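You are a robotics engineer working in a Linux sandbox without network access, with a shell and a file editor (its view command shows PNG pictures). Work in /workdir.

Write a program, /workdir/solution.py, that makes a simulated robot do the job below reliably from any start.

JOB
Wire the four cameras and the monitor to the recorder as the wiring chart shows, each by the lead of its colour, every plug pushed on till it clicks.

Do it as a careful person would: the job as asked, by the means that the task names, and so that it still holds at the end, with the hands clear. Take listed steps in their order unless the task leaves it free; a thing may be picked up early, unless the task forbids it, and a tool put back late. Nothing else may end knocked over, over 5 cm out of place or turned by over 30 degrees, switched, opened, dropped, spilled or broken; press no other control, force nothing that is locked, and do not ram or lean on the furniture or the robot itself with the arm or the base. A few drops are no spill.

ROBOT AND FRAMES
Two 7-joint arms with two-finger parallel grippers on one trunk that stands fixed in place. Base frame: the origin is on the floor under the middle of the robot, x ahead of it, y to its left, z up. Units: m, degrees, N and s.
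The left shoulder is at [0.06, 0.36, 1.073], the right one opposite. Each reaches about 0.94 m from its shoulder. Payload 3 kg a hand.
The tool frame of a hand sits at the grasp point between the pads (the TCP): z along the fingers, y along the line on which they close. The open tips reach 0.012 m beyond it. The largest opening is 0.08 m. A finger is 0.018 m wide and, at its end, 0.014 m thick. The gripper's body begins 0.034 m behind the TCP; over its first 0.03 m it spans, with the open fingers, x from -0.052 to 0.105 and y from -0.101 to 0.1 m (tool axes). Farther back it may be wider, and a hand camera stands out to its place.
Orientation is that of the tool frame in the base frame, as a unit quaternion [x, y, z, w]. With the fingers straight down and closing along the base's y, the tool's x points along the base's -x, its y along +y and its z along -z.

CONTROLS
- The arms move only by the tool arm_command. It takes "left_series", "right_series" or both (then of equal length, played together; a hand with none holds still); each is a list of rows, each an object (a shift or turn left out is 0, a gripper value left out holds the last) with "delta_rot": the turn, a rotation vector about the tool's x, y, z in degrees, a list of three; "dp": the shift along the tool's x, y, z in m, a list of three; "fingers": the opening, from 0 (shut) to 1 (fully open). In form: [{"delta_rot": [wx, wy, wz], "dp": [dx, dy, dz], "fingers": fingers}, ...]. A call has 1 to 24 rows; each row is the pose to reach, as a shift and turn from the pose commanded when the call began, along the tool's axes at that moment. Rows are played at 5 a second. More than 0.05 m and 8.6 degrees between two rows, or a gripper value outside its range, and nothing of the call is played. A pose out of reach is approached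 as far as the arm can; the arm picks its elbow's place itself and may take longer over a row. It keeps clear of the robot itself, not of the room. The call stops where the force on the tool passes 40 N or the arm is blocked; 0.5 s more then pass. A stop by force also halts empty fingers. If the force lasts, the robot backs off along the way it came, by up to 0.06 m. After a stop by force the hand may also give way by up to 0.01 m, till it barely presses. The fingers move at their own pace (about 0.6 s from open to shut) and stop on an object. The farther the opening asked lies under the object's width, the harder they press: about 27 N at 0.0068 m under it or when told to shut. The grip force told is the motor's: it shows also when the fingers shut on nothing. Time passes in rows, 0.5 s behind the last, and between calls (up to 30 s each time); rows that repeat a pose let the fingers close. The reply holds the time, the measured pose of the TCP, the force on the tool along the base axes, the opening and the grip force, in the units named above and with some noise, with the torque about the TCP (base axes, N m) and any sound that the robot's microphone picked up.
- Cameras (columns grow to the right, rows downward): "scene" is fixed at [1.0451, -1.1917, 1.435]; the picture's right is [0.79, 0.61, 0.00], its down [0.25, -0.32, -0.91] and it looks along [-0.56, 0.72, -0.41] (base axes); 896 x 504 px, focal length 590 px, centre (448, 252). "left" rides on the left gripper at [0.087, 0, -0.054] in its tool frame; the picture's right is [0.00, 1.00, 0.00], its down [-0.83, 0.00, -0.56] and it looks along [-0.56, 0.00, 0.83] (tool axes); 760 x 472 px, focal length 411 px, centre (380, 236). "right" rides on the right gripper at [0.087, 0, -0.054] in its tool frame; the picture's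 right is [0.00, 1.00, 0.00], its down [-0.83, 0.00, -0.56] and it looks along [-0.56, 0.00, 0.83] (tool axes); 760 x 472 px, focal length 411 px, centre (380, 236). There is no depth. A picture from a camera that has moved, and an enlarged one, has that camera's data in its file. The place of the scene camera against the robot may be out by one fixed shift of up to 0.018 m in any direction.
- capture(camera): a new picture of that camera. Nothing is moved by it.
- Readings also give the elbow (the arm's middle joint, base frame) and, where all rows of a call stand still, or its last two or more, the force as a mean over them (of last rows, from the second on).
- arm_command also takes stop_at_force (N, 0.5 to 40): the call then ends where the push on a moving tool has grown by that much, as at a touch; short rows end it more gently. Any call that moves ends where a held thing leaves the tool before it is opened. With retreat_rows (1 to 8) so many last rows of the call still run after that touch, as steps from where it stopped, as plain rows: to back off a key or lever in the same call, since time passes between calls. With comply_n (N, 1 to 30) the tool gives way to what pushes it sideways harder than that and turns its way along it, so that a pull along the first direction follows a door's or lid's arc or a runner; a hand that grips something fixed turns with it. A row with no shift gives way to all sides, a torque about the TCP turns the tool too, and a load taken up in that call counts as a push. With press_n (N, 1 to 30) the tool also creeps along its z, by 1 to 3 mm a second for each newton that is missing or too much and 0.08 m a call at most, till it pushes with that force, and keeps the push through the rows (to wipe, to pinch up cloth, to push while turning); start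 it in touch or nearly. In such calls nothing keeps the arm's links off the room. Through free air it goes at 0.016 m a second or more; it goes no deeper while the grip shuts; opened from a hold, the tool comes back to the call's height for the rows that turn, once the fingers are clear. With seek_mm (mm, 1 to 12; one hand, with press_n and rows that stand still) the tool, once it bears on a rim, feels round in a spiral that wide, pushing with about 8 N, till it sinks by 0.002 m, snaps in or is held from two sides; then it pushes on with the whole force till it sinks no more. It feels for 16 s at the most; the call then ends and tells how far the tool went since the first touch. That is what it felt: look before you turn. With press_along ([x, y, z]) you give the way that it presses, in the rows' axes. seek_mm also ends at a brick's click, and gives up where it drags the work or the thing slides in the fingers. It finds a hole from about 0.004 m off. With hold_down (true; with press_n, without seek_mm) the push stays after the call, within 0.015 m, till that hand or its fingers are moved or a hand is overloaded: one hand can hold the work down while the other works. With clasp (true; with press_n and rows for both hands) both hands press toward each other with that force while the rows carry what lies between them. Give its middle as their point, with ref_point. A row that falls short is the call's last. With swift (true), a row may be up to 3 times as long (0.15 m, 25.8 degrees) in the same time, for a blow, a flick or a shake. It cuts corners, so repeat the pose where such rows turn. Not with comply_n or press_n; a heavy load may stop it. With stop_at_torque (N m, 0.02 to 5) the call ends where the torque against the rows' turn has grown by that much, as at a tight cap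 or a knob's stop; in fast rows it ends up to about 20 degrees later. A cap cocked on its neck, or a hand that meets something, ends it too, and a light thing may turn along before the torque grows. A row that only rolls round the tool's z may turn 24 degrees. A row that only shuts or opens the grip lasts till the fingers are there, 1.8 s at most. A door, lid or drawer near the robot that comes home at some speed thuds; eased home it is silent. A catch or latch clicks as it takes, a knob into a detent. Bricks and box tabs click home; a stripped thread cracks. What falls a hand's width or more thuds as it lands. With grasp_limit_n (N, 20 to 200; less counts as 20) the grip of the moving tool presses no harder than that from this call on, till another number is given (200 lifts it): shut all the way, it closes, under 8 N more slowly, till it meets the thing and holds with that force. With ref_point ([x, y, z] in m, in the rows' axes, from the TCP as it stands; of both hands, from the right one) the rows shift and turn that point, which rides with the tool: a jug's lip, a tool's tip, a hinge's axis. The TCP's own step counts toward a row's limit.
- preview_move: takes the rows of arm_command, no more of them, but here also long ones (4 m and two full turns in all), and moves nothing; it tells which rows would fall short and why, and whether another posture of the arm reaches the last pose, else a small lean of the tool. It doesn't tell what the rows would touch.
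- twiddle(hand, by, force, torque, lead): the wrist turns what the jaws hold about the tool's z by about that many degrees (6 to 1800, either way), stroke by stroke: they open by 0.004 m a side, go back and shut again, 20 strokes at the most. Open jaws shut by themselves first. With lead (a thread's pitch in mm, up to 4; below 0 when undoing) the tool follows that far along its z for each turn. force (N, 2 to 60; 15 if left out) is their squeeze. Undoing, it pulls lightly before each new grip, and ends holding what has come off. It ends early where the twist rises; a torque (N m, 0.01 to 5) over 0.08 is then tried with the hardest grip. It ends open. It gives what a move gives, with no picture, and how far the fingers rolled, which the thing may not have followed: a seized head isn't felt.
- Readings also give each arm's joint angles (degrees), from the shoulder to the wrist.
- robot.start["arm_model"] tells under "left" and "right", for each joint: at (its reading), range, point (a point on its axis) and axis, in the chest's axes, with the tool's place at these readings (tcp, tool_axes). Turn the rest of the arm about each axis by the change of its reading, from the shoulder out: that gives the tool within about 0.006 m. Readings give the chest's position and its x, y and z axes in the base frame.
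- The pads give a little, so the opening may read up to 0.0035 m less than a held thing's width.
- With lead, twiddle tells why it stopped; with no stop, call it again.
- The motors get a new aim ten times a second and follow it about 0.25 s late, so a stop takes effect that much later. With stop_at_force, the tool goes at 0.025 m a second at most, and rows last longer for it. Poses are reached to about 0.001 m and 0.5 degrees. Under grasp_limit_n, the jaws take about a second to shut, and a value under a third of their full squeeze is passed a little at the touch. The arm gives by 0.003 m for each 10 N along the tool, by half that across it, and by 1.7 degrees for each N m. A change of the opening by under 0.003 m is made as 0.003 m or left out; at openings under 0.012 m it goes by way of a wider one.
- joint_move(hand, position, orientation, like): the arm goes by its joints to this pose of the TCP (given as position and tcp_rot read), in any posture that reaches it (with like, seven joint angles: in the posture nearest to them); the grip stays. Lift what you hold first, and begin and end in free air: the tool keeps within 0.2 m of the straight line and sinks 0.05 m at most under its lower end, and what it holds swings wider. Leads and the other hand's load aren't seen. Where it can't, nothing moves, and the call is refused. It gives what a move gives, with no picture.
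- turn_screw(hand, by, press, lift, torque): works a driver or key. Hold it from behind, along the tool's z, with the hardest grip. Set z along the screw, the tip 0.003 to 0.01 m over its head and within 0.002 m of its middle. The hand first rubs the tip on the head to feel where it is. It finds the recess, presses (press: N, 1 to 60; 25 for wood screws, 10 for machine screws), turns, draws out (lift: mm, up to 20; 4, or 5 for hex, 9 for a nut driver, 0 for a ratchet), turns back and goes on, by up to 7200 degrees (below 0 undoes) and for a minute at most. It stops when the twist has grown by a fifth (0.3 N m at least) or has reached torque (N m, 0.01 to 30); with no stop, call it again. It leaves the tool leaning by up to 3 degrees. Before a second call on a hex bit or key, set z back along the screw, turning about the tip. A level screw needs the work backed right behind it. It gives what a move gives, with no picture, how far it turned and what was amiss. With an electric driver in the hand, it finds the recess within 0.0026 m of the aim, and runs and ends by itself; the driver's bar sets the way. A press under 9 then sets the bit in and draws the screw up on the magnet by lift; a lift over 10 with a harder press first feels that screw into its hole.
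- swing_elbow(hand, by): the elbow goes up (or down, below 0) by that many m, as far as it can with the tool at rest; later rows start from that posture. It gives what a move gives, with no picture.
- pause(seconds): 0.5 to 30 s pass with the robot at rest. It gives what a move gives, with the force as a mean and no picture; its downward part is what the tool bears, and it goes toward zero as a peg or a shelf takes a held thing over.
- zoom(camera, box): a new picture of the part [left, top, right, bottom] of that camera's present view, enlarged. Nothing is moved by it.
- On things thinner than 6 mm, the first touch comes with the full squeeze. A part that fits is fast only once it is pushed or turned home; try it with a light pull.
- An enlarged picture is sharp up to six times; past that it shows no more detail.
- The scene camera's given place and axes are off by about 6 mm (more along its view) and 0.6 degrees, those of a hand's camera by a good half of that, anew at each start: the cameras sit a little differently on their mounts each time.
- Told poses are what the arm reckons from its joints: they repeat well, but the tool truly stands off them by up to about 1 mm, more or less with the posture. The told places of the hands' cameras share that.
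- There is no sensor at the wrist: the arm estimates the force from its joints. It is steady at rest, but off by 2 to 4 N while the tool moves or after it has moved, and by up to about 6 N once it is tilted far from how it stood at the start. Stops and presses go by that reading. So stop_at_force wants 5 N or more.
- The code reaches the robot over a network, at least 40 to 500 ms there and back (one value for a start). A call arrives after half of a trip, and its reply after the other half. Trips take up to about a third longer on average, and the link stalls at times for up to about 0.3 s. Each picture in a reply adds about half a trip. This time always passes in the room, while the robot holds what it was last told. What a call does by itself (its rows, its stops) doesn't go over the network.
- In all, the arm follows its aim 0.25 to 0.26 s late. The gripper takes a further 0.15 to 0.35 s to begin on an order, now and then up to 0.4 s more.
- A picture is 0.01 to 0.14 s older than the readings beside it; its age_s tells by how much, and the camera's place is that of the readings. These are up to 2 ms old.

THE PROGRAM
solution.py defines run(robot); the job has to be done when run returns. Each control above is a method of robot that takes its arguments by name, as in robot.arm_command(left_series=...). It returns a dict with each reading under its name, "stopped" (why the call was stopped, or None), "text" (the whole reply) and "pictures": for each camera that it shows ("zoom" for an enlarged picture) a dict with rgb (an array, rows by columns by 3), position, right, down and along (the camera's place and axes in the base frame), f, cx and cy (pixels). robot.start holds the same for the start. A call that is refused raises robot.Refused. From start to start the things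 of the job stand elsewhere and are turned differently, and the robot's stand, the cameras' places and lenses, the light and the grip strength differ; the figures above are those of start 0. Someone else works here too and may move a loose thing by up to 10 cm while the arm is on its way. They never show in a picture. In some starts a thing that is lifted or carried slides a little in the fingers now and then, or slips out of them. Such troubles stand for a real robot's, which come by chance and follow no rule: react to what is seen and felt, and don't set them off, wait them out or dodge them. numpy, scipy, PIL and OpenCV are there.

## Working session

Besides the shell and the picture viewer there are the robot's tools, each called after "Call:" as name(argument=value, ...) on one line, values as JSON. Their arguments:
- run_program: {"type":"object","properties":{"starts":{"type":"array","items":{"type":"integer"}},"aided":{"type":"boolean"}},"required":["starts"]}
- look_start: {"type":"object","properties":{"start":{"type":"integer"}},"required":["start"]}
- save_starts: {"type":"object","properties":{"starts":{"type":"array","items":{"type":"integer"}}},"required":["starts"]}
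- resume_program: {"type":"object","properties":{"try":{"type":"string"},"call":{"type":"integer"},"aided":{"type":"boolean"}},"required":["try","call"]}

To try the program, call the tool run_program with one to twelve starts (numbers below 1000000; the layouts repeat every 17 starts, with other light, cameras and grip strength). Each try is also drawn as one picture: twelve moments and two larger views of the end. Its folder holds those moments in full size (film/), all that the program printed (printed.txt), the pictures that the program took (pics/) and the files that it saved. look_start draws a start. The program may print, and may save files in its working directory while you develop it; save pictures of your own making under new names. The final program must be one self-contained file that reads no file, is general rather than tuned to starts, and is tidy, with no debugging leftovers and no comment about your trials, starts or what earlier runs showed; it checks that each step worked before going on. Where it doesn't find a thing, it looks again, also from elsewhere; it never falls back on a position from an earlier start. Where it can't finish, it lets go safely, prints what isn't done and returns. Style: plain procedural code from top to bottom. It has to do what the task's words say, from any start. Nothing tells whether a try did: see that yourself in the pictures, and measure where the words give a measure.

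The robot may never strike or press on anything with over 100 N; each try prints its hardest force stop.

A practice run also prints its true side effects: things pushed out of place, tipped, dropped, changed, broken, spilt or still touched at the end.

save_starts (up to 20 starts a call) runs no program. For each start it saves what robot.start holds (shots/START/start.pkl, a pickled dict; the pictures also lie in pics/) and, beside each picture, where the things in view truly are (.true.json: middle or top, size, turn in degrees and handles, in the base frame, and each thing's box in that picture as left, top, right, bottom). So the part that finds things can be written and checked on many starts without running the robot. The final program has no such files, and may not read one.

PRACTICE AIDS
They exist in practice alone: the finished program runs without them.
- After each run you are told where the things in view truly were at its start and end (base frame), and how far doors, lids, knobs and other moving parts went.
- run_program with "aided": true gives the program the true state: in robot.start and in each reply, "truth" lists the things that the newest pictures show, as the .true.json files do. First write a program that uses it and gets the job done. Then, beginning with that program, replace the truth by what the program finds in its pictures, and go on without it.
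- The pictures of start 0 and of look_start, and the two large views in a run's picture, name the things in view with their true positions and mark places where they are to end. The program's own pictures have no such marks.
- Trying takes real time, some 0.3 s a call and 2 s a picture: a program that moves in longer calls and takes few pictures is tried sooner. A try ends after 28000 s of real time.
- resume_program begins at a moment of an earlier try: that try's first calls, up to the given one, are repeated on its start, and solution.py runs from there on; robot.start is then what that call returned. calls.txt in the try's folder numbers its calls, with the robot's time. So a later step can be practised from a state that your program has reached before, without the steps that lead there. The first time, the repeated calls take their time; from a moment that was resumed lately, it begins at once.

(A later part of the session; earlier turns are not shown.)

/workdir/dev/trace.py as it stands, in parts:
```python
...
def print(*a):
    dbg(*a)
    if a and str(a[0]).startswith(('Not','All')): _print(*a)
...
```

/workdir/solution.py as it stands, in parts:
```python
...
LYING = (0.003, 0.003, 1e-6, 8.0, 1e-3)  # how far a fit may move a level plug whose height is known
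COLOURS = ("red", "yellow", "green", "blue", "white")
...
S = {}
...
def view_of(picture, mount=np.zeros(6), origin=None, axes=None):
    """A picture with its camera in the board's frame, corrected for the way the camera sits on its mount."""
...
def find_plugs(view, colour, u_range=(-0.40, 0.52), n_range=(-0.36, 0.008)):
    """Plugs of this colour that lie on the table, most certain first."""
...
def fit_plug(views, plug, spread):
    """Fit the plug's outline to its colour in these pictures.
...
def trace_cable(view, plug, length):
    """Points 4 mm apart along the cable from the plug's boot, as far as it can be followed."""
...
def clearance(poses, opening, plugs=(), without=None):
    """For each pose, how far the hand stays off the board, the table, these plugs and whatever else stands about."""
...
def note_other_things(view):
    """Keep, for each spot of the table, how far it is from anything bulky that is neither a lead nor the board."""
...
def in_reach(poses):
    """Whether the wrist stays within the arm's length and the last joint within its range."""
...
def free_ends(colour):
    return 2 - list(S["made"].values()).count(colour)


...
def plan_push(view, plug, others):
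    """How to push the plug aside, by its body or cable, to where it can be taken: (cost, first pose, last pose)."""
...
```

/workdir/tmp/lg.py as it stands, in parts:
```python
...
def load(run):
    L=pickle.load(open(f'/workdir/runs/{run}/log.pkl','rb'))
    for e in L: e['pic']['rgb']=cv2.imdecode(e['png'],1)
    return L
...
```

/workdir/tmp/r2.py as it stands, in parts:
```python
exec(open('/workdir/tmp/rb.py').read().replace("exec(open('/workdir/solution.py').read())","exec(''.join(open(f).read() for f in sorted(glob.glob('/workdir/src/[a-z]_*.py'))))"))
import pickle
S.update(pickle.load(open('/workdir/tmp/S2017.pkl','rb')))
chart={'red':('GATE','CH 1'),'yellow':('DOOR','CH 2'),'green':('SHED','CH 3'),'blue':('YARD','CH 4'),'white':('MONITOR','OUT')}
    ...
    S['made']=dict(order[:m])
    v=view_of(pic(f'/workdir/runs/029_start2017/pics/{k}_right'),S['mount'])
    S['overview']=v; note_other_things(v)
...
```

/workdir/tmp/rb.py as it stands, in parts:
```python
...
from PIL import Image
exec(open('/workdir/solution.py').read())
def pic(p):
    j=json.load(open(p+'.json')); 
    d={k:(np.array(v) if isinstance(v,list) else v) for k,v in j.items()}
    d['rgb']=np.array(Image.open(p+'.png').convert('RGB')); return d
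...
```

```bash
cd /workdir && cat src/g_work.py
```

```text
# -------------------------------------------------------------------------------------------------------- taking a plug

def tip_drop(tilt, roll, opening):
    """How far the lowest corner of the fingers lies under the grasp point."""
    tilt, roll = np.radians(tilt), np.radians(roll)
    return ((0.012 * np.cos(tilt) + 0.009 * np.abs(np.sin(tilt))) * np.cos(roll)
            + (opening / 2 + 0.0145) * np.abs(np.sin(roll)))


def cable_share(view, points, colours=COLOURS):
    """The part of these spots (last axis but one) that shows one of these colours."""
    return np.maximum.reduce([seen_as(view, colour, points) for colour in colours]).mean(-1)


def all_but(colour):
    return [other for other in COLOURS if other != colour]


def spots_around(places, headings, along, across):
    """A grid of spots on the table round each place, laid out along its heading."""
    grid = lattice(along, across, [0.0])
    forward, left = [np.reshape(way(headings + turn).T, (-1, 1, 3)) for turn in (0.0, 90.0)]
    return places[:, None] * [1, 1, 0] + grid[:, :1] * forward + grid[:, 1:2] * left + 0.003 * UP


def crowding(view, places, headings, colour, plugs, doubt=0.0):
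    """How bad each place would be for a plug of this colour, by the other leads near it, if it may be off by doubt."""
    along, across = np.arange(-0.021 - doubt, 0.022 + doubt, 0.003), np.arange(-0.04 - doubt, 0.041 + doubt, 0.002)
    weights = np.repeat(ramp(-np.abs(across), -0.04 - doubt, doubt - 0.016), len(along)) / len(along)
    spots = spots_around(places, headings, along, across)
    cost = 1.8 * np.maximum.reduce([seen_as(view, other, spots) for other in all_but(colour)]) @ weights
    for plug in plugs:
        if plug["colour"] != colour:
            apart = np.linalg.norm((places - plug["centre"])[:, :2] / [0.06 + doubt, 0.045 + doubt], axis=1)
            cost += 8.0 * np.maximum(1.0 - apart, 0.0)
    return cost


def lies_under_cable(view, plug):
    """Whether another lead crosses over this plug, or over its cable just behind it."""
    line = np.vstack([[tip_of(plug, along) for along in np.arange(-0.026, 0.005, 0.001)],
                      trace_cable(view, plug, 0.028)])
    ahead = np.array([tip_of(plug, along) + 0.006 * UP for along in np.arange(-0.015, 0.048, 0.001)])
    aside = 0.0115 * way(plug["heading"] + 90.0)
    return len(line) * cable_share(view, line, all_but(plug["colour"])) > 1.5 or any(
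        min(seen_as(view, colour, spots).sum() for spots in (ahead[20:-20], ahead + aside, ahead - aside)) > 1.0
        for colour in all_but(plug["colour"]))


def lies_free(view, plug, twin):
    """Whether the cable can be followed from one plug to the other without touching another lead."""
    cable = trace_cable(view, plug, 0.42)
    arrived = np.linalg.norm(cable - twin["centre"], axis=1) < 0.025
    if arrived.argmax() < 10 or lies_under_cable(view, twin):
        return False
    cable = cable[:arrived.argmax()]
    run = np.gradient(cable, axis=0)
    beside = spots_around(cable, np.degrees(np.arctan2(run[:, 1], run[:, 0])), [0.0], [-0.009, -0.006, 0.006, 0.009])
    return cable_share(view, beside, all_but(plug["colour"])).sum() < 0.5


def hold_of(plug, pose):
    """How a hand in this pose holds the plug: its middle in the tool's frame and the tilt that makes it level."""
    centre = tool_axes(*pose[3:]).T @ (plug["centre"] - pose[:3])
    return np.array([centre[0], 0.0, centre[2], pose[4] - plug["pitch"]])


def grasp_tilts(socket):
    """The tilts of the hand with which a plug can be taken for this socket, each with its cost."""
    tilts = {}
    for tilt in (6.0, 10.0, 14.0, 18.0, 21.0):
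        centre = tool_axes(90.0, tilt).T @ [0.0, 0.004, -0.008]
        rolls = [docking_roll(socket, np.r_[centre, tilt + slip]) for slip in (0.0, -3.0)]
        if rolls[0] is not None:
            tilts[tilt] = 0.03 * abs(tilt - 9.0) + 0.02 * abs(rolls[0]) + (rolls[1] is None)
    return tilts


def plan_grasp(view, plug, tilts, others):
    """The best way to take this plug with one of these tilts: (cost, pose, opening), or None.

    The hand may be turned against the plug, which the closing fingers then bring into line.
    """
    shift, tilt, roll = [x.ravel() for x in np.meshgrid([-0.002, -0.006, 0.002], list(tilts), [0.0, -7.0, 7.0])]
    middle = plug["centre"] + shift[:, None] * axis_of(plug)
    basic = (np.array([tilts[t] for t in tilt]) + 80.0 * np.abs(shift + 0.002) + 0.08 * np.abs(roll)
             + 9.0 * lies_under_cable(view, plug))
    tilt, best = tilt + plug["pitch"], None
    for turn in (0.0, -9.0, 9.0, -18.0, 18.0, -30.0, 30.0, -42.0, 42.0) if tilts else ():
        if best and best[0] < basic.min() + 0.06 * abs(turn):
            break
        heading = usable_heading(plug["heading"] + turn, plug["centre"])
        opening = max(OPENING, (0.024 + 0.018 * way(abs(turn))[1]) / way(turn)[0])
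        close, far = [cable_share(view, spots_around(middle, heading, np.arange(-0.011, 0.012, 0.002),
                                                     np.r_[inner:outer:0.002, -inner:-outer:-0.002]), colours)
                      for inner, outer, colours in ((0.009, opening / 2 + 0.0025, all_but(plug["colour"])),
                                                    (opening / 2 + 0.0035, opening / 2 + 0.0165, COLOURS))]
        front = spots_around(middle, heading, np.arange(0.012, 0.027, 0.002), np.arange(-0.008, 0.009, 0.002))
        ahead = cable_share(view, front, set(all_but(plug["colour"])) - {"white"})
        over_cables = np.maximum(close, far) > 0.015
        height = np.maximum(plug["centre"][2] - 0.0065, 0.0042 * over_cables) + tip_drop(tilt, roll, opening)
        poses = np.c_[middle[:, :2], height, heading + 0 * tilt, tilt, roll]
        finger_axis = tool_axes(heading, tilt, roll)[:, :, 2]
        depth = (middle[:, 2] - height) / finger_axis[:, 2]
        poses[:, :2] -= finger_axis[:, :2] * depth[:, None]
        room = clearance(poses, opening, others)
        cost = (basic + abs(turn) * (0.06 + 0.02 * np.abs(roll) + 40.0 * np.maximum(depth - 0.0085, 0.0))
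                + 6.0 * ramp(close, 0.01, 0.1) + 3.0 * far + 4.0 * ramp(ahead, 0.05, 0.2) * (turn != 0)
                + over_cables * (1.0 + 0.05 * tilt + 3.0 * (roll != 0)) + 200.0 * np.maximum(0.007 - room, 0.0))
        cost += 1500.0 * np.maximum(depth - 0.0098, 0.0)
        cost[(room < 0.003) | (depth > 0.0113) | ~in_reach(poses) | ~in_reach(poses + [0, 0, 0.06, 0, 0, 0])] = np.inf
        if cost.min() < (best[0] if best else np.inf):
            best = cost.min(), poses[cost.argmin()], opening
    return best


def travel(goal, **options):
    """Go to this pose by way of a height that clears the leads and the board."""
    return move(raised(S["at"], 0.12), raised(goal, 0.12), goal, **options)


def look_down_on(place, heading):
    """A close picture of this place from nearly straight above, or None."""
    for tilt, slant in ((-10.0, 12.0), (0.0, 18.0), (10.0, 27.0), (20.0, 36.0)):
        camera = place + 0.2 * (UP - np.tan(np.radians(slant)) * way(heading))
        pose = np.r_[camera - tool_axes(heading, tilt) @ CAMERA, heading, tilt, 0.0]
        pose = raised(pose, 0.125)
        if in_reach(pose[None])[0]:
            return look() if travel(pose, opening=OPENING, wait=1) else None
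    return None


def plugs_around(view, place, reach=0.13):
    ranges = (place[0] - reach, place[0] + reach), (min(place[1], 0.0) - reach, min(place[1] + reach, 0.008))
    return [plug for colour in COLOURS for plug in find_plugs(view, colour, *ranges)[:free_ends(colour)]]


def free_ends(colour):
    return 2 - list(S["made"].values()).count(colour)


def look_closely(plug, heading, turns=(0.0, 50.0, -50.0)):
    """Find the plug afresh from above, if need be from other sides: (picture, plug, the plugs around it), or None."""
    for turn in turns:
        view = look_down_on(plug["centre"], usable_heading(heading + turn, plug["centre"]))
        around = [fit_plug([view], other, LYING) for other in plugs_around(view, plug["centre"])] if view else []
        around = [other for other in around if other["match"] > 0.3]
        same = [other for other in around if other["colour"] == plug["colour"]
                and np.linalg.norm(other["centre"] - plug["centre"]) < 0.04]
        if same:
            found = max(same, key=lambda other: other["score"])
            return dict(view, wider=S["overview"]), found, [other for other in around if other is not found]
    return None


def lower_onto(pose, opening):
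    """Bring the fingers down to this pose, gently at the end. True if they got there or nearly."""
    if not move_exactly(shifted(pose, 0.016 * UP), step=0.02, opening=opening):
        return False
    move(pose, step=0.004, stop_at_force=7.0)
    return S["at"][2] - pose[2] < 0.004


def holds_plug():
    return 0.0125 < S["reply"]["right_gripper_width"] < 0.0175


def caught_a_cable(colour):
    """Whether another lead's cable has come up between the fingers."""
    fingertips = lattice([0.009], np.arange(-0.017, 0.0175, 0.001), np.arange(-0.004, 0.0085, 0.001))
    return cable_share(look(), placed(S["at"][None], fingertips)[0], all_but(colour)) > 0.06


def grasp(plug, socket, heading, limit):
    """Take the plug by its body and lift it, unless a close look puts that over the limit. Gives the hold, or None."""
    seen = look_closely(plug, heading)
    tilts = grasp_tilts(socket)
    plan = seen and plan_grasp(seen[0], seen[1], tilts, seen[2])
    if not plan or plan[0] > limit:
        return None
    view, plug, others = seen
    hover = shifted(plan[1], 0.05 * UP)
    if not move(raised(hover, S["at"][2] - 0.03), hover, opening=plan[2], wait=1):
        return None
    found = fit_plug([view, look()], plug, (0.003, 0.003, 0.003, 5.0, 4.0))
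    if found["match"] < plug["match"] - 0.25 - 0.1 * failures_near(plug["centre"]):
        return None
    found["centre"][2] = max(PLUG_H, found["centre"][2] + 0.001)
    plug = dict(found, pitch=0.0 if abs(found["pitch"]) < 5.0 else found["pitch"])
    plan = plan_grasp(view, plug, tilts, others)
    if not plan or not lower_onto(plan[1], plan[2]):
        return None
    move(S["at"], opening=0.0)
    held, low = hold_of(plug, S["at"]), S["at"]
    if holds_plug():
        under_sockets = (low[:3] + 0.03 * way(low[3]))[1] + 0.006
        if under_sockets > 0.0:
            move(shifted(low, [0.0, -under_sockets, 0.002]), step=0.01)
        move(shifted(S["at"], 0.05 * UP - 0.01 * way(low[3])), step=0.02)
    if holds_plug() and not caught_a_cable(plug["colour"]):
        return held
    if holds_plug():
        move(shifted(low, 0.012 * UP), step=0.02)
        move(low, step=0.004, stop_at_force=7.0)
    move(S["at"], opening=plan[2])
    return None


def push_length(view, plug, course, others):
    """How far the plug is best pushed on this course, by where it ends and what it meets on the way: (cost, length)."""
    lengths = np.arange(0.015, 0.125, 0.005)
    places = plug["centre"] + lengths[:, None] * way(course)
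    heading = usable_heading(plug["heading"], plug["centre"])
    takes = np.c_[places[:, :2], np.tile([0.016, heading, 14.0, 0.0], (len(places), 1))]
    along, share = [x.ravel() for x in np.meshgrid(np.arange(-0.12, 0.026, 0.003), np.linspace(0.0, 1.0, 30))]
    reach = (lengths[:, None] + 0.008) * np.interp(along, [-0.12, -0.03], [0.4, 1.0])
    swept = (plug["centre"] + along[:, None] * way(plug["heading"]) + (reach * share)[..., None] * way(course)
             - 0.005 * UP)
    cost = (crowding(view, places, plug["heading"], plug["colour"], others) + 12.0 * lengths
            + 800.0 * (lengths + 0.008) * cable_share(view, swept, all_but(plug["colour"]))
            + 500.0 * np.clip(0.009 - clearance(takes, OPENING, others), 0.0, 0.009)
            + 150.0 * np.maximum(places[:, 1] + 0.085, 0.0) + 200.0 * np.maximum(-0.24 - places[:, 1], 0.0))
    return cost.min(), lengths[cost.argmin()]


def plan_push(view, plug, others):
    """How to push the plug aside, by its body or cable, to where it can be taken: (cost, first pose, last pose)."""
    cable = trace_cable(view, plug, 0.075)
    plugged = [colour for colour in all_but(plug["colour"]) if free_ends(colour) < 2]
    best = None
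    for side in (90.0, -90.0, 70.0, -70.0, 110.0, -110.0):
        course = plug["heading"] + side
        worth, length = push_length(view, plug, course, others)
        if worth > 12.0:
            continue
        # Each touch: a point on the side to be pushed, how high the fingertips may stay there, and its cost.
        touches = [(tip_of(plug, -0.006) - (0.0087 + 0.014 * abs(way(side)[0])) * way(course), 0.005, 0.0)]
        for index in range(3, len(cable) - 3, 3):
            piece = cable[max(index - 4, 0):index + 5]
            behind = ((cable[index] - piece) @ way(course)).max() + 0.0025
            touches.append((cable[index] - behind * way(course), 0.001, 0.5 + 0.1 * index))
        # The back of the fingers pushes when the hand faces against the course, their front when it faces along it.
        which, facing, tilt = [x.ravel() for x in np.meshgrid(range(len(touches)), [180.0, 0.0], [0.0, 12.0, 24.0])]
        point, tips, extra = [np.array([touches[k][part] for k in which]) for part in range(3)]
        lean, height = np.where(facing, tilt, -tilt), tips + tip_drop(tilt, 0.0, 0.0)
        gap = 0.003 + (0.009 - (height - point[:, 2]) * way(lean)[1]) / way(tilt)[0]
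        first = np.c_[(point - gap[:, None] * way(course))[:, :2], height,
                      usable_heading(course + facing, plug["centre"]), tilt, 0 * tilt]
        last = first + np.r_[(length + 0.003) * way(course), 0, 0, 0]
        above = first - np.c_[0.03 * tool_axes(*first[:, 3:].T)[:, :, 2], np.zeros((len(first), 3))]
        room = np.minimum.reduce([clearance(first, 0.0, others + [plug]), clearance(above, 0.0),
                                  clearance((first + last) / 2, 0.0), clearance(last, 0.0)])
        lane = spots_around(point, course, np.arange(-0.024, length, 0.002), np.arange(-0.018, 0.019, 0.002))
        foreign = cable_share(view, lane, all_but(plug["colour"])) * (length + 0.024)
        fixed = cable_share(view, lane, plugged) * (length + 0.024) if plugged else 0.0
        cost = (worth + extra + 0.02 * abs(abs(side) - 90.0) + 0.03 * np.abs(lean - 6.0) + 5.0 * (lean < 0)
                + 200.0 * np.maximum(0.004 - room, 0.0) + np.where(which, 900.0, 150.0) * foreign + 700.0 * fixed)
        cost[(room < 0.001) | ~in_reach(first) | ~in_reach(last)] = np.inf
        if cost.min() < (best[0] if best else np.inf):
            best = cost.min(), first[cost.argmin()], last[cost.argmin()]
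    return best


def push_aside(plug, heading):
    """Set the shut fingers beside the plug and push it to where there is room to take it."""
    seen = look_closely(plug, heading)
    plan = seen and plan_push(*seen)
    if not plan:
        return False
    _, first, last = plan
    finger_axis = tool_axes(*first[3:])[:, 2]
    above = shifted(first, -0.07 * finger_axis)
    if not (move(raised(above, 0.12), above, opening=0.0)
            and move_exactly(shifted(first, -0.016 * finger_axis), step=0.02)):
        return False
    move(first, step=0.004, stop_at_force=7.0)
    if S["reply"]["stopped"]:
        move(shifted(S["at"], 0.0005 * UP))
    move(np.r_[last[:2], S["at"][2:]], step=0.01)
    off = shifted(S["at"], 0.008 * (first - last)[:3] / np.linalg.norm(first - last))
    move(off, shifted(off, 0.06 * UP), step=0.02)
    return True


# ------------------------------------------------------------------------------------------------------------- carrying

def laying_cost(view, places, headings, colour, plugs):
    """How bad each place would be for the lead's second plug."""
    return (crowding(view, places, headings, colour, plugs, 0.012) + 60.0 * np.maximum(places[:, 1] + 0.1, 0.0)
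            + 600.0 * np.maximum(np.abs(places[:, 0] - 0.06) - 0.245, 0.0))


def plan_drawing(view, plug, twin, socket, twin_socket, plugs):
    """The cost of taking a free lead straight to this socket, its other plug trailing over the table."""
    goal, place = np.array([SOCKETS[socket], -0.06, PLUG_H]), twin["centre"]
    for hand in np.linspace(plug["centre"], goal, 10):
        place = hand + (place - hand) * min(1.0, LEASH / np.linalg.norm(place - hand))
    reach = (place - goal)[0] * np.sign(SOCKETS[twin_socket] - SOCKETS[socket])
    if reach < 0.26 or place[1] < -0.262:
        return np.inf
    return laying_cost(view, place[None], twin["heading"], plug["colour"], plugs)[0]


def plan_laying(view, colour, socket, twin_socket, plugs):
    """Where to lay the lead's other plug on the way to this socket: (cost, the hand's poses).

    The hand comes down along an arc that keeps the cable taut, so the plug lies down pointing away from it.
    """
    goal, side = np.array([SOCKETS[socket], -0.075, 0.0]), np.sign(SOCKETS[twin_socket] - SOCKETS[socket])
    places = lattice(goal[0] + side * np.arange(0.26, 0.37, 0.02), np.arange(-0.17, -0.105, 0.01), [0.0])
    span = np.linalg.norm(goal - places, axis=1)
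    inward = (goal - places) / span[:, None]
    heading = usable_heading(np.degrees(np.arctan2(inward[:, 1], inward[:, 0])), goal)
    hanging = np.c_[places + HANGING_H * UP, heading, 10.0 + 0 * span, 0 * span]
    cost = (laying_cost(view, places + [0.0, 0.01, 0.0], heading, colour, plugs) + 20.0 * ~in_reach(hanging)
            + 20.0 * np.abs(span - 0.34) + 4.0 * failures_near(places))
    k = cost.argmin()
    arc = [shifted(hanging[k], run * inward[k] + UP * (np.sqrt(LEAD ** 2 - run ** 2) + 0.005 - HANGING_H))
           for run in np.linspace(0.02, min(span[k], 0.355), 10)]
    return cost[k], [hanging[k]] + arc


def failures_near(places):
    return sum(np.linalg.norm(places - place, axis=-1) < 0.03 for place in S["failed"])


def lift_out_and_lay(poses):
    """Lift the whole lead out from among the others and lay it back on top of them. True if it is still held."""
    places = lattice(np.arange(-0.24, 0.37, 0.02), np.arange(-0.17, -0.12, 0.02), [HANGING_H])
    tops = np.c_[places, np.tile([S["at"][3], 10.0, 0.0], (len(places), 1))]
    too_far = [not in_reach(along_glide(top, poses[0], np.linspace(0.0, 0.9, 10))).all() for top in tops]
    top = tops[(np.linalg.norm(places[:, :2] - S["at"][:2], axis=1) + too_far).argmin()]
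    heights = np.r_[0.31:0.375:0.01, 0.376:0.392:0.003, 0.393:0.418:0.001, 0.422, 0.43, HANGING_H]
    slowly = [np.r_[top[:2], height, top[3:]] for height in heights]
    return (move(np.r_[top[:2], 0.2, top[3:]], np.r_[top[:2], 0.3, top[3:]], step=0.022) and holds_plug()
            and move(*slowly) and holds_plug() and glide(poses[0]) and holds_plug()
            and move(*poses[1:], step=0.02) and holds_plug())


def push_on(colour, socket, held):
    """Carry the held plug to the socket and push it on. True once it has clicked home."""
    line = docking_line(socket, held)
    if line is None:
        return False
    over = shifted(line[0], [0.0, -0.012, 0.11 - line[0][2]])
    first = S["at"] + 0.25 * (over - S["at"]) * [1, 0, 0, 0, 0, 0]
    first[1:3] = min(first[1], -0.07), max(first[2], 0.135)
    if not move(first, over, line[0], step=0.025, wait=1):
        return False
    for rise in (0.0, 0.0025, -0.0025):
        if not holds_plug():
            return False
        found, match = fit_held_plug(look(), measured_pose(S["at"][3]), held)
        if match > 0.36:
            held[:] = found
        elif rise:
            return False
        line = docking_line(socket, held)
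        if line is None or not move_exactly(shifted(line[1], rise * UP), step=0.012):
            return False
        inward = tool_axes(*S["at"][3:]).T @ way(90.0)
        move(S["at"], wait=2, press_n=22.0, seek_mm=4.0, press_along=inward.tolist())
        if "snap" in S["reply"]["text"]:
            S["made"][socket] = colour
            move(S["at"], opening=RELEASE)
            move(shifted(S["at"], -0.045 * tool_axes(*S["at"][3:])[:, 2]), step=0.02)
            return True
        move(shifted(S["at"], -0.02 * way(90.0)), step=0.005)
        move(line[0], step=0.015, wait=1)
    return False


def seat_of(socket):
    return np.array([SOCKETS[socket], SEATED_N, SOCKET_H])


def seated_plug(view, socket):
    """Where the plug on this socket is in a close picture."""
    home = {"colour": S["made"][socket], "centre": seat_of(socket), "heading": 90.0, "pitch": 0.0}
    return fit_plug([view], home, LYING)


def note_unplugged(socket):
    """This socket is free again, which accounts for one pop that was heard."""
    del S["made"][socket]
    S["pops"] = max(S["pops"] - 1, 0)


def take_off(socket):
    """Take the plug on this socket by its body and draw it off. Gives the hold, or None."""
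    view, tilts = look_down_on(seat_of(socket), 90.0), grasp_tilts(socket)
    if view is None or not tilts:
        return None
    plug, tilt = seated_plug(view, socket), min(tilts, key=tilts.get)
    held = np.r_[tool_axes(90.0, tilt).T @ [0.0, 0.003, -0.007], tilt]
    pose = shifted(docking_pose(socket, held, docking_roll(socket, held) or 0.0, plug["centre"][1]),
                   [plug["centre"][0] - SOCKETS[socket], 0.0, 0.0])
    above = shifted(pose, -0.035 * tool_axes(*pose[3:])[:, 2])
    if not (move(raised(above, 0.12), opening=RELEASE + 0.002) and move_exactly(above, step=0.02)
            and move(pose, step=0.004, stop_at_force=7.0) and move(S["at"], opening=0.0) and holds_plug()):
        move(S["at"], opening=RELEASE + 0.002)
        move(above, step=0.02)
        return None
    move(shifted(S["at"], -0.02 * way(90.0)), step=0.003)
    note_unplugged(socket)
    move(shifted(S["at"], [0.0, -0.025, 0.04]), step=0.015)
    return held


def put_down(view, colour, held, plugs):
    """Lay the held plug on a clear spot nearby and let go."""
    if holds_plug():
        places = lattice(S["at"][0] + np.arange(-0.08, 0.09, 0.02), np.arange(-0.18, -0.09, 0.02), [0.0])
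        tilt = np.clip(held[3], 0.0, 21.0)
        height = max(PLUG_H + 0.001 - (tool_axes(90.0, tilt) @ held[:3])[2], 0.002 + tip_drop(tilt, 0.0, OPENING))
        poses = np.c_[places[:, :2], np.tile([height, 90.0, tilt, 0.0], (len(places), 1))]
        cost = (crowding(view, places, 90.0, colour, plugs) + 3.0 * np.linalg.norm(places[:, :2] - S["at"][:2], axis=1)
                + 10.0 * (clearance(poses, OPENING) < 0.004) + 10.0 * ~in_reach(poses))
        pose = poses[cost.argmin()]
        move(raised(S["at"], 0.07), raised(pose, 0.07), shifted(pose, 0.015 * UP), step=0.025)
        move(pose, step=0.004, stop_at_force=7.0)
    move(S["at"], opening=OPENING)
    move(shifted(S["at"], 0.04 * UP), step=0.02)
```

```bash
cd /workdir && python tmp/r2.py
```

```text
030 green [-0.163 -0.077  0.008] 177 0.7 [('take', 'SHED', 4.0), ('take', 'CH 3', 7.2), ('push', None, 5.0)]
030 green [ 0.257 -0.077  0.008] 2 0.67 [('take', 'SHED', 3.9), ('take', 'CH 3', 7.4)]
030 blue [ 0.215 -0.015  0.008] 4 0.83 [('push', None, 21.1)]
       [(19.153, 0.015), (11.004, 0.105), (20.0, 0.015), (9.85, 0.115), (18.218, 0.015), (9.187, 0.12)]
030 blue [-0.204 -0.03   0.008] 179 0.78 [('push', None, 13.3)]
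       [(8.396, 0.085), (17.462, 0.015), (7.929, 0.07), (18.313, 0.015), (9.695, 0.1), (16.659, 0.015)]
8.0   => ('take', 'yellow', 'DOOR', np.float64(5.5))
097 green [-0.163 -0.077  0.008] 178 0.69 [('take', 'SHED', 4.1), ('take', 'CH 3', 5.2), ('push', None, 6.1)]
097 green [ 0.257 -0.077  0.008] 3 0.65 [('take', 'SHED', 3.9), ('take', 'CH 3', 5.5)]
097 blue [-0.204 -0.03   0.008] 179 0.81 []
       [(12.104, 0.085), (16.856, 0.015), (10.27, 0.11), (17.427, 0.015), (7.607, 0.095), (15.864, 0.015)]
097 blue [ 0.215 -0.016  0.008] 4 0.82 [('push', None, 10.5)]
       [(19.362, 0.015), (3.303, 0.105), (20.132, 0.015), (5.463, 0.12), (18.314, 0.015), (2.94, 0.105)]
6.8   => ('take', 'green', 'SHED', np.float64(11.6))
149 blue [-0.203 -0.029  0.008] 184 0.79 []
       [(3.933, 0.07), (16.761, 0.015), (5.472, 0.115), (17.528, 0.015), (1.53, 0.09), (16.067, 0.015)]
149 blue [ 0.216 -0.015  0.008] 5 0.85 []
       [(22.601, 0.015), (3.815, 0.12), (27.611, 0.015), (6.502, 0.1), (18.463, 0.015), (3.966, 0.095)]
2.9   => ('free', 'green', 'SHED', np.float64(-19.3))
193 blue [-0.204 -0.029  0.008] 184 0.79 []
       [(3.775, 0.07), (16.966, 0.015), (5.466, 0.115), (17.565, 0.015), (1.465, 0.09), (16.138, 0.015)]
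193 blue [ 0.215 -0.015  0.008] 5 0.85 []
       [(22.238, 0.015), (7.474, 0.1), (27.011, 0.015), (7.373, 0.085), (18.282, 0.015), (4.386, 0.095)]
2.9   => ('free', 'green', 'SHED', np.float64(-19.3))
236 blue [-0.204 -0.029  0.008] 184 0.79 []
       [(5.624, 0.07), (17.34, 0.015), (5.678, 0.115), (17.904, 0.015), (3.39, 0.09), (16.882, 0.015)]
236 blue [ 0.215 -0.015  0.008] 5 0.85 []
       [(23.84, 0.015), (8.852, 0.1), (28.37, 0.015), (8.495, 0.085), (19.842, 0.015), (7.854, 0.08)]
4.8   => ('free', 'yellow', 'DOOR', np.float64(-18.7))
```

```bash
cd /workdir && cat > tmp/r3.py <<'EOF'
exec(open('/workdir/tmp/rb.py').read().replace("exec(open('/workdir/solution.py').read())","exec(''.join(open(f).read() for f in sorted(glob.glob('/workdir/src/[a-z]_*.py'))))"))
import pickle
S.update(pickle.load(open('/workdir/tmp/S2017.pkl','rb')))
chart={'red':('GATE','CH 1'),'yellow':('DOOR','CH 2'),'green':('SHED','CH 3'),'blue':('YARD','CH 4'),'white':('MONITOR','OUT')}
order=[('DOOR','yellow'),('CH 2','yellow'),('SHED','green'),('CH 3','green'),('MONITOR','white'),('OUT','white'),('GATE','red'),('CH 1','red')]
for k,m in (('030',0),('097',2),('149',4)):
    S['made']=dict(order[:m])
    v=view_of(pic(f'/workdir/runs/029_start2017/pics/{k}_right'),S['mount'])
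    S['overview']=v; note_other_things(v)
    plugs=[dict(fit_plug([v],p,LYING),view=v) for c in COLOURS for p in find_plugs(v,c)[:free_ends(c)]]
    for mm in (0,2,4):
        S['made']=dict(order[:mm])
        for p in plugs:
            if p['colour']=='blue':
                oth=[o for o in plugs if o is not p and o['colour'] not in S['made'].values()]
                pl=plan_push(v,p,oth)
                print(k,mm,np.round(p['centre'],3),len(trace_cable(v,p,0.075)), pl and (round(pl[0],1),np.round(pl[1],3).tolist(),np.round(pl[2],3).tolist()))
EOF
python tmp/r3.py
```

```text
030 0 [ 0.215 -0.015  0.008] 19 (np.float64(17.1), [0.176, -0.006, 0.016, 94.463, 24.0, 0.0], [0.185, -0.114, 0.016, 94.463, 24.0, 0.0])
030 0 [-0.204 -0.03   0.008] 17 (np.float64(9.3), [-0.198, -0.012, 0.019, 89.456, 12.0, 0.0], [-0.199, -0.1, 0.019, 89.456, 12.0, 0.0])
030 2 [ 0.215 -0.015  0.008] 19 (np.float64(19.7), [0.176, -0.006, 0.016, 94.463, 24.0, 0.0], [0.185, -0.114, 0.016, 94.463, 24.0, 0.0])
030 2 [-0.204 -0.03   0.008] 17 (np.float64(14.7), [-0.13, -0.02, 0.016, 89.456, 24.0, 0.0], [-0.131, -0.108, 0.016, 89.456, 24.0, 0.0])
030 4 [ 0.215 -0.015  0.008] 19 None
030 4 [-0.204 -0.03   0.008] 17 (np.float64(17.4), [-0.13, -0.02, 0.016, 89.456, 24.0, 0.0], [-0.131, -0.108, 0.016, 89.456, 24.0, 0.0])
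097 0 [-0.204 -0.03   0.008] 19 (np.float64(12.7), [-0.198, -0.013, 0.02, 88.588, 24.0, 0.0], [-0.2, -0.091, 0.02, 88.588, 24.0, 0.0])
097 0 [ 0.215 -0.016  0.008] 19 (np.float64(6.4), [0.176, -0.006, 0.016, 93.874, 24.0, 0.0], [0.184, -0.114, 0.016, 93.874, 24.0, 0.0])
097 2 [-0.204 -0.03   0.008] 19 None
097 2 [ 0.215 -0.016  0.008] 19 (np.float64(6.5), [0.176, -0.006, 0.016, 93.874, 24.0, 0.0], [0.184, -0.114, 0.016, 93.874, 24.0, 0.0])
097 4 [-0.204 -0.03   0.008] 19 (np.float64(18.6), [-0.118, -0.021, 0.016, 88.588, 24.0, 0.0], [-0.12, -0.089, 0.016, 88.588, 24.0, 0.0])
097 4 [ 0.215 -0.016  0.008] 19 None
149 0 [-0.203 -0.029  0.008] 19 (np.float64(4.5), [-0.199, -0.013, 0.02, 94.109, 24.0, 0.0], [-0.193, -0.085, 0.02, 94.109, 24.0, 0.0])
149 0 [ 0.216 -0.015  0.008] 19 (np.float64(6.7), [0.129, -0.011, 0.016, 94.821, 24.0, 0.0], [0.139, -0.133, 0.016, 94.821, 24.0, 0.0])
149 2 [-0.203 -0.029  0.008] 19 None
149 2 [ 0.216 -0.015  0.008] 19 (np.float64(6.7), [0.129, -0.011, 0.016, 94.821, 24.0, 0.0], [0.139, -0.133, 0.016, 94.821, 24.0, 0.0])
149 4 [-0.203 -0.029  0.008] 19 None
149 4 [ 0.216 -0.015  0.008] 19 None
```

View /workdir/tmp/a.png

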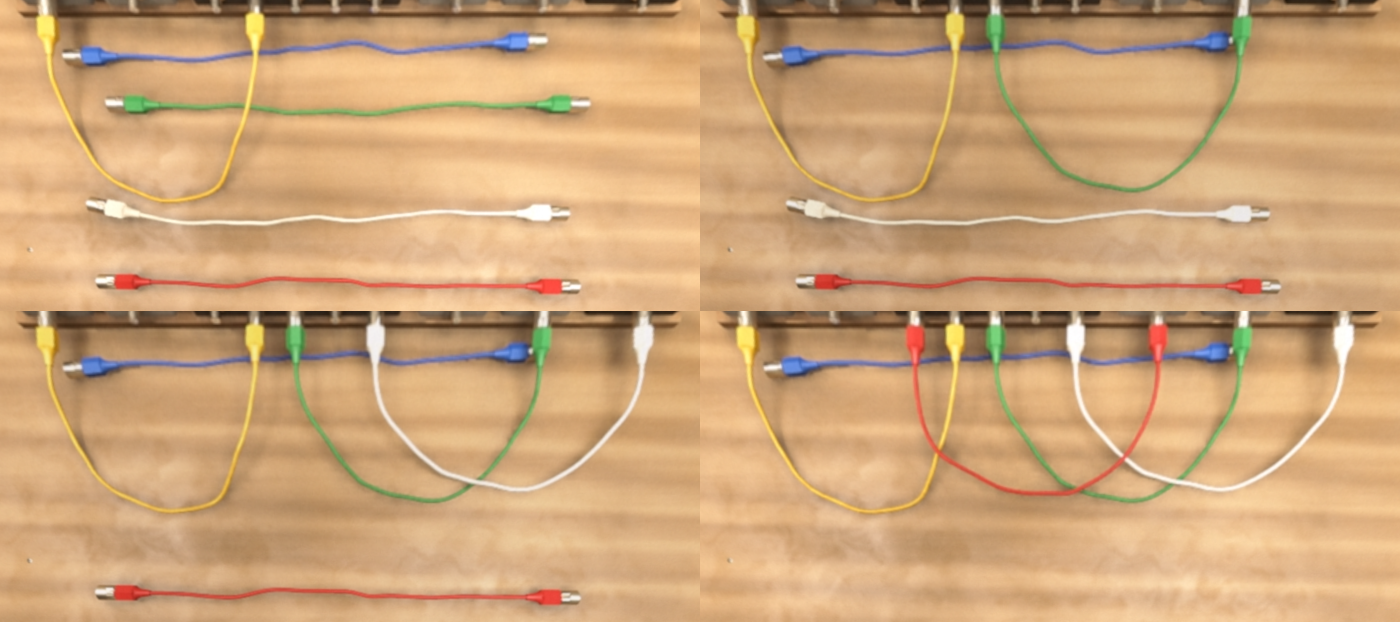

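```bash
cd /workdir && cat > tmp/r4.py <<'EOF'
src=''.join(open(f).read() for f in sorted(__import__('glob').glob('/workdir/src/[a-z]_*.py')))
src=src.replace("        cost[(room < 0.001) | ~in_reach(first) | ~in_reach(last)] = np.inf\n","""        if DBG:
            ok=in_reach(first)&in_reach(last)
            for k in np.argsort(-room+1*~ok)[:4]:
                print('     side',side,'which',which[k],'first',np.round(first[k],3).tolist(),'room',[round(float(clearance(p[k][None],0.0)[0]),4) for p in (first,above,(first+last)/2,last)],round(room[k],4),'cost',round(cost[k],1),ok[k])
        cost[(room < 0.001) | ~in_reach(first) | ~in_reach(last)] = np.inf
""")
exec(open('/workdir/tmp/rb.py').read().replace("exec(open('/workdir/solution.py').read())","exec(src)"))
import pickle
DBG=True
S.update(pickle.load(open('/workdir/tmp/S2017.pkl','rb')))
order=[('DOOR','yellow'),('CH 2','yellow'),('SHED','green'),('CH 3','green'),('MONITOR','white'),('OUT','white'),('GATE','red'),('CH 1','red')]
for k,m in (('149',4),('236',8)):
    S['made']=dict(order[:m])
    v=view_of(pic(f'/workdir/runs/029_start2017/pics/{k}_right'),S['mount'])
    S['overview']=v; note_other_things(v)
    plugs=[dict(fit_plug([v],p,LYING),view=v) for c in COLOURS for p in find_plugs(v,c)[:free_ends(c)]]
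    for p in plugs:
        if p['colour']=='blue':
            oth=[o for o in plugs if o is not p and o['colour'] not in S['made'].values()]
            print(k,np.round(p['centre'],3))
            pl=plan_push(v,p,oth)
EOF
python tmp/r4.py; cat src/e_plugs.py | sed -n '/def trace_cable/,/^def /p'
```

```text
149 [-0.203 -0.029  0.008]
     side 90.0 which 2 first [-0.154, -0.014, 0.016, 94.109, 24.0, 0.0] room [0.0006, 0.0128, 0.0076, 0.0087] 0.0006 cost 6.5 True
     side 90.0 which 1 first [-0.166, -0.013, 0.015, 94.109, 12.0, 0.0] room [0.0006, 0.0068, 0.0087, 0.017] 0.0006 cost 5.7 True
     side 90.0 which 2 first [-0.154, -0.012, 0.015, 94.109, 12.0, 0.0] room [0.0005, 0.0068, 0.0088, 0.015] 0.0005 cost 6.1 True
     side 90.0 which 3 first [-0.143, -0.012, 0.015, 94.109, 12.0, 0.0] room [0.0005, 0.007, 0.0087, 0.0136] 0.0005 cost 6.4 True
     side 70.0 which 0 first [-0.19, -0.004, 0.017, 74.109, 0.0, 0.0] room [0.0, 0.0, 0.002, 0.0207] 0.0 cost 12.1 True
     side 70.0 which 0 first [-0.191, -0.006, 0.019, 74.109, 12.0, 0.0] room [0.0, 0.0027, 0.0011, 0.0251] 0.0 cost 12.1 True
     side 70.0 which 0 first [-0.192, -0.009, 0.02, 74.109, 24.0, 0.0] room [0.0, 0.0117, 0.0003, 0.0127] 0.0 cost 12.4 True
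     side 70.0 which 1 first [-0.16, -0.007, 0.013, 74.109, 0.0, 0.0] room [0.0, 0.0, 0.005, 0.0145] 0.0 cost 9.2 True
     side 110.0 which 0 first [-0.208, -0.006, 0.017, 114.109, 0.0, 0.0] room [0.0, 0.0, 0.0036, 0.0202] 0.0 cost 2.9 True
     side 110.0 which 0 first [-0.207, -0.008, 0.019, 114.109, 12.0, 0.0] room [0.0, 0.0, 0.0124, 0.0271] 0.0 cost 2.9 True
     side 110.0 which 0 first [-0.206, -0.01, 0.02, 114.109, 24.0, 0.0] room [0.0, 0.0019, 0.0127, 0.0127] 0.0 cost 3.3 True
     side 110.0 which 1 first [-0.173, -0.01, 0.013, 114.109, 0.0, 0.0] room [0.0, 0.0, 0.0071, 0.0074] 0.0 cost 3.9 True
149 [ 0.216 -0.015  0.008]
     side -90.0 which 0 first [0.208, 0.003, 0.019, 94.821, 12.0, 0.0] room [0.0, 0.0, 0.0, 0.0273] 0.0 cost 8.0 True
     side -90.0 which 0 first [0.208, 0.001, 0.02, 94.821, 24.0, 0.0] room [0.0, 0.0, 0.0, 0.0127] 0.0 cost 8.3 True
     side -90.0 which 1 first [0.177, -0.006, 0.016, 94.821, 24.0, 0.0] room [0.0, 0.0098, 0.0087, 0.0087] 0.0 cost 8.5 True
     side -90.0 which 1 first [0.177, -0.005, 0.015, 94.821, 12.0, 0.0] room [0.0, 0.0029, 0.0123, 0.028] 0.0 cost 8.2 True
     side -70.0 which 0 first [0.201, 0.003, 0.02, 114.821, 24.0, 0.0] room [0.0, 0.0011, 0.0, 0.0011] 0.0 cost 11.1 True
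     side -70.0 which 2 first [0.158, -0.002, 0.015, 114.821, 12.0, 0.0] room [0.0, 0.0, 0.0059, 0.0048] 0.0 cost 10.4 True
     side -70.0 which 1 first [0.17, -0.002, 0.016, 114.821, 24.0, 0.0] room [0.0, 0.0057, 0.0009, 0.0037] 0.0 cost 12.6 True
     side -70.0 which 1 first [0.17, -0.001, 0.015, 114.821, 12.0, 0.0] room [0.0, 0.0, 0.0032, 0.0025] 0.0 cost 12.2 True
     side -110.0 which 0 first [0.215, 0.005, 0.02, 74.821, 24.0, 0.0] room [0.0, 0.0, 0.0017, 0.0127] 0.0 cost 6.9 True
     side -110.0 which 2 first [0.17, -0.002, 0.015, 74.821, 12.0, 0.0] room [0.0, 0.0, 0.0129, 0.028] 0.0 cost 6.6 True
     side -110.0 which 1 first [0.182, -0.003, 0.016, 74.821, 24.0, 0.0] room [0.0, 0.0112, 0.0087, 0.0087] 0.0 cost 6.6 True
     side -110.0 which 1 first [0.182, -0.002, 0.015, 74.821, 12.0, 0.0] room [0.0, 0.0, 0.0129, 0.0279] 0.0 cost 6.2 True
236 [-0.204 -0.029  0.008]
     side 90.0 which 1 first [-0.167, -0.013, 0.015, 94.187, 12.0, 0.0] room [0.0004, 0.0067, 0.0087, 0.0142] 0.0004 cost 7.5 True
     side 90.0 which 2 first [-0.155, -0.012, 0.015, 94.187, 12.0, 0.0] room [0.0004, 0.0066, 0.0087, 0.0143] 0.0004 cost 7.9 True
     side 90.0 which 3 first [-0.143, -0.012, 0.015, 94.187, 12.0, 0.0] room [0.0003, 0.0067, 0.0087, 0.0135] 0.0003 cost 8.6 True
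     side 90.0 which 0 first [-0.199, -0.008, 0.017, 94.187, 0.0, 0.0] room [0.0, 0.0, 0.0, 0.0063] 0.0 cost 6.6 True
     side 70.0 which 0 first [-0.191, -0.004, 0.017, 74.187, 0.0, 0.0] room [0.0, 0.0, 0.0017, 0.0206] 0.0 cost 12.3 True
     side 70.0 which 0 first [-0.191, -0.006, 0.019, 74.187, 12.0, 0.0] room [0.0, 0.0024, 0.0008, 0.0249] 0.0 cost 12.3 True
     side 70.0 which 0 first [-0.192, -0.008, 0.02, 74.187, 24.0, 0.0] room [0.0, 0.0113, 0.0, 0.0127] 0.0 cost 12.7 True
     side 70.0 which 1 first [-0.16, -0.007, 0.013, 74.187, 0.0, 0.0] room [0.0, 0.0, 0.005, 0.0146] 0.0 cost 9.6 True
     side 110.0 which 0 first [-0.208, -0.005, 0.017, 114.187, 0.0, 0.0] room [0.0, 0.0, 0.0032, 0.0097] 0.0 cost 4.8 True
     side 110.0 which 0 first [-0.207, -0.007, 0.019, 114.187, 12.0, 0.0] room [0.0, 0.0, 0.0063, 0.0127] 0.0 cost 4.8 True
     side 110.0 which 0 first [-0.206, -0.009, 0.02, 114.187, 24.0, 0.0] room [0.0, 0.0015, 0.0005, 0.0099] 0.0 cost 5.2 True
     side 110.0 which 1 first [-0.173, -0.009, 0.013, 114.187, 0.0, 0.0] room [0.0, 0.0, 0.005, 0.0057] 0.0 cost 5.8 True
236 [ 0.215 -0.015  0.008]
     side -90.0 which 0 first [0.208, 0.003, 0.019, 94.916, 12.0, 0.0] room [0.0, 0.0, 0.0, 0.0072] 0.0 cost 12.5 True
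     side -90.0 which 0 first [0.208, 0.001, 0.02, 94.916, 24.0, 0.0] room [0.0, 0.0, 0.0, 0.0076] 0.0 cost 12.9 True
     side -90.0 which 1 first [0.176, -0.006, 0.016, 94.916, 24.0, 0.0] room [0.0, 0.0034, 0.0011, 0.0087] 0.0 cost 19.5 True
     side -90.0 which 1 first [0.176, -0.004, 0.015, 94.916, 12.0, 0.0] room [0.0, 0.0025, 0.0006, 0.0201] 0.0 cost 19.1 True
     side -70.0 which 0 first [0.2, 0.004, 0.02, 114.916, 24.0, 0.0] room [0.0, 0.0013, 0.0, 0.0] 0.0 cost 12.9 True
     side -70.0 which 1 first [0.17, -0.002, 0.015, 114.916, 12.0, 0.0] room [0.0, 0.0, 0.0028, 0.0024] 0.0 cost 26.0 True
     side -70.0 which 1 first [0.171, -0.003, 0.016, 114.916, 24.0, 0.0] room [0.0, 0.0, 0.0035, 0.0027] 0.0 cost 26.4 True
     side -70.0 which 0 first [0.199, 0.007, 0.017, 114.916, 0.0, 0.0] room [0.0, 0.0, 0.0, 0.0] 0.0 cost 12.5 False
     side -110.0 which 0 first [0.215, 0.005, 0.02, 74.916, 24.0, 0.0] room [0.0, 0.0, 0.0, 0.0104] 0.0 cost 10.7 True
     side -110.0 which 1 first [0.182, -0.002, 0.015, 74.916, 12.0, 0.0] room [0.0, 0.0, 0.0, 0.0] 0.0 cost 20.5 True
     side -110.0 which 1 first [0.181, -0.003, 0.016, 74.916, 24.0, 0.0] room [0.0, 0.0047, 0.0, 0.0] 0.0 cost 20.9 True
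     side -110.0 which 0 first [0.216, 0.009, 0.017, 74.916, 0.0, 0.0] room [0.0, 0.0, 0.0, 0.0055] 0.0 cost 10.3 False
def trace_cable(view, plug, length):
    """Points 4 mm apart along the cable from the plug's boot, as far as it can be followed."""
    points, heading = [tip_of(plug, -0.026)], plug["heading"] + 180.0
    turns = np.arange(-30.0, 31.0, 5.0)
    while len(points) * 0.004 < length:
        ahead = points[-1] + np.arange(0.003, 0.016, 0.002)[:, None, None] * way(heading + turns).T
        ahead[..., 2] = max(0.003, PLUG_H - 0.0004 * len(points))
        shown = seen_as(view, plug["colour"], ahead).mean(0)
        if shown.max() < 0.2:
            break
        weights = np.maximum(shown - 0.001 * np.abs(turns) - shown.max() + 0.2, 0)
        heading += weights @ turns / weights.sum()
        points.append(np.r_[(points[-1] + 0.004 * way(heading))[:2], ahead[0, 0, 2]])
    return np.array(points)


def plug_edges(turn):
```

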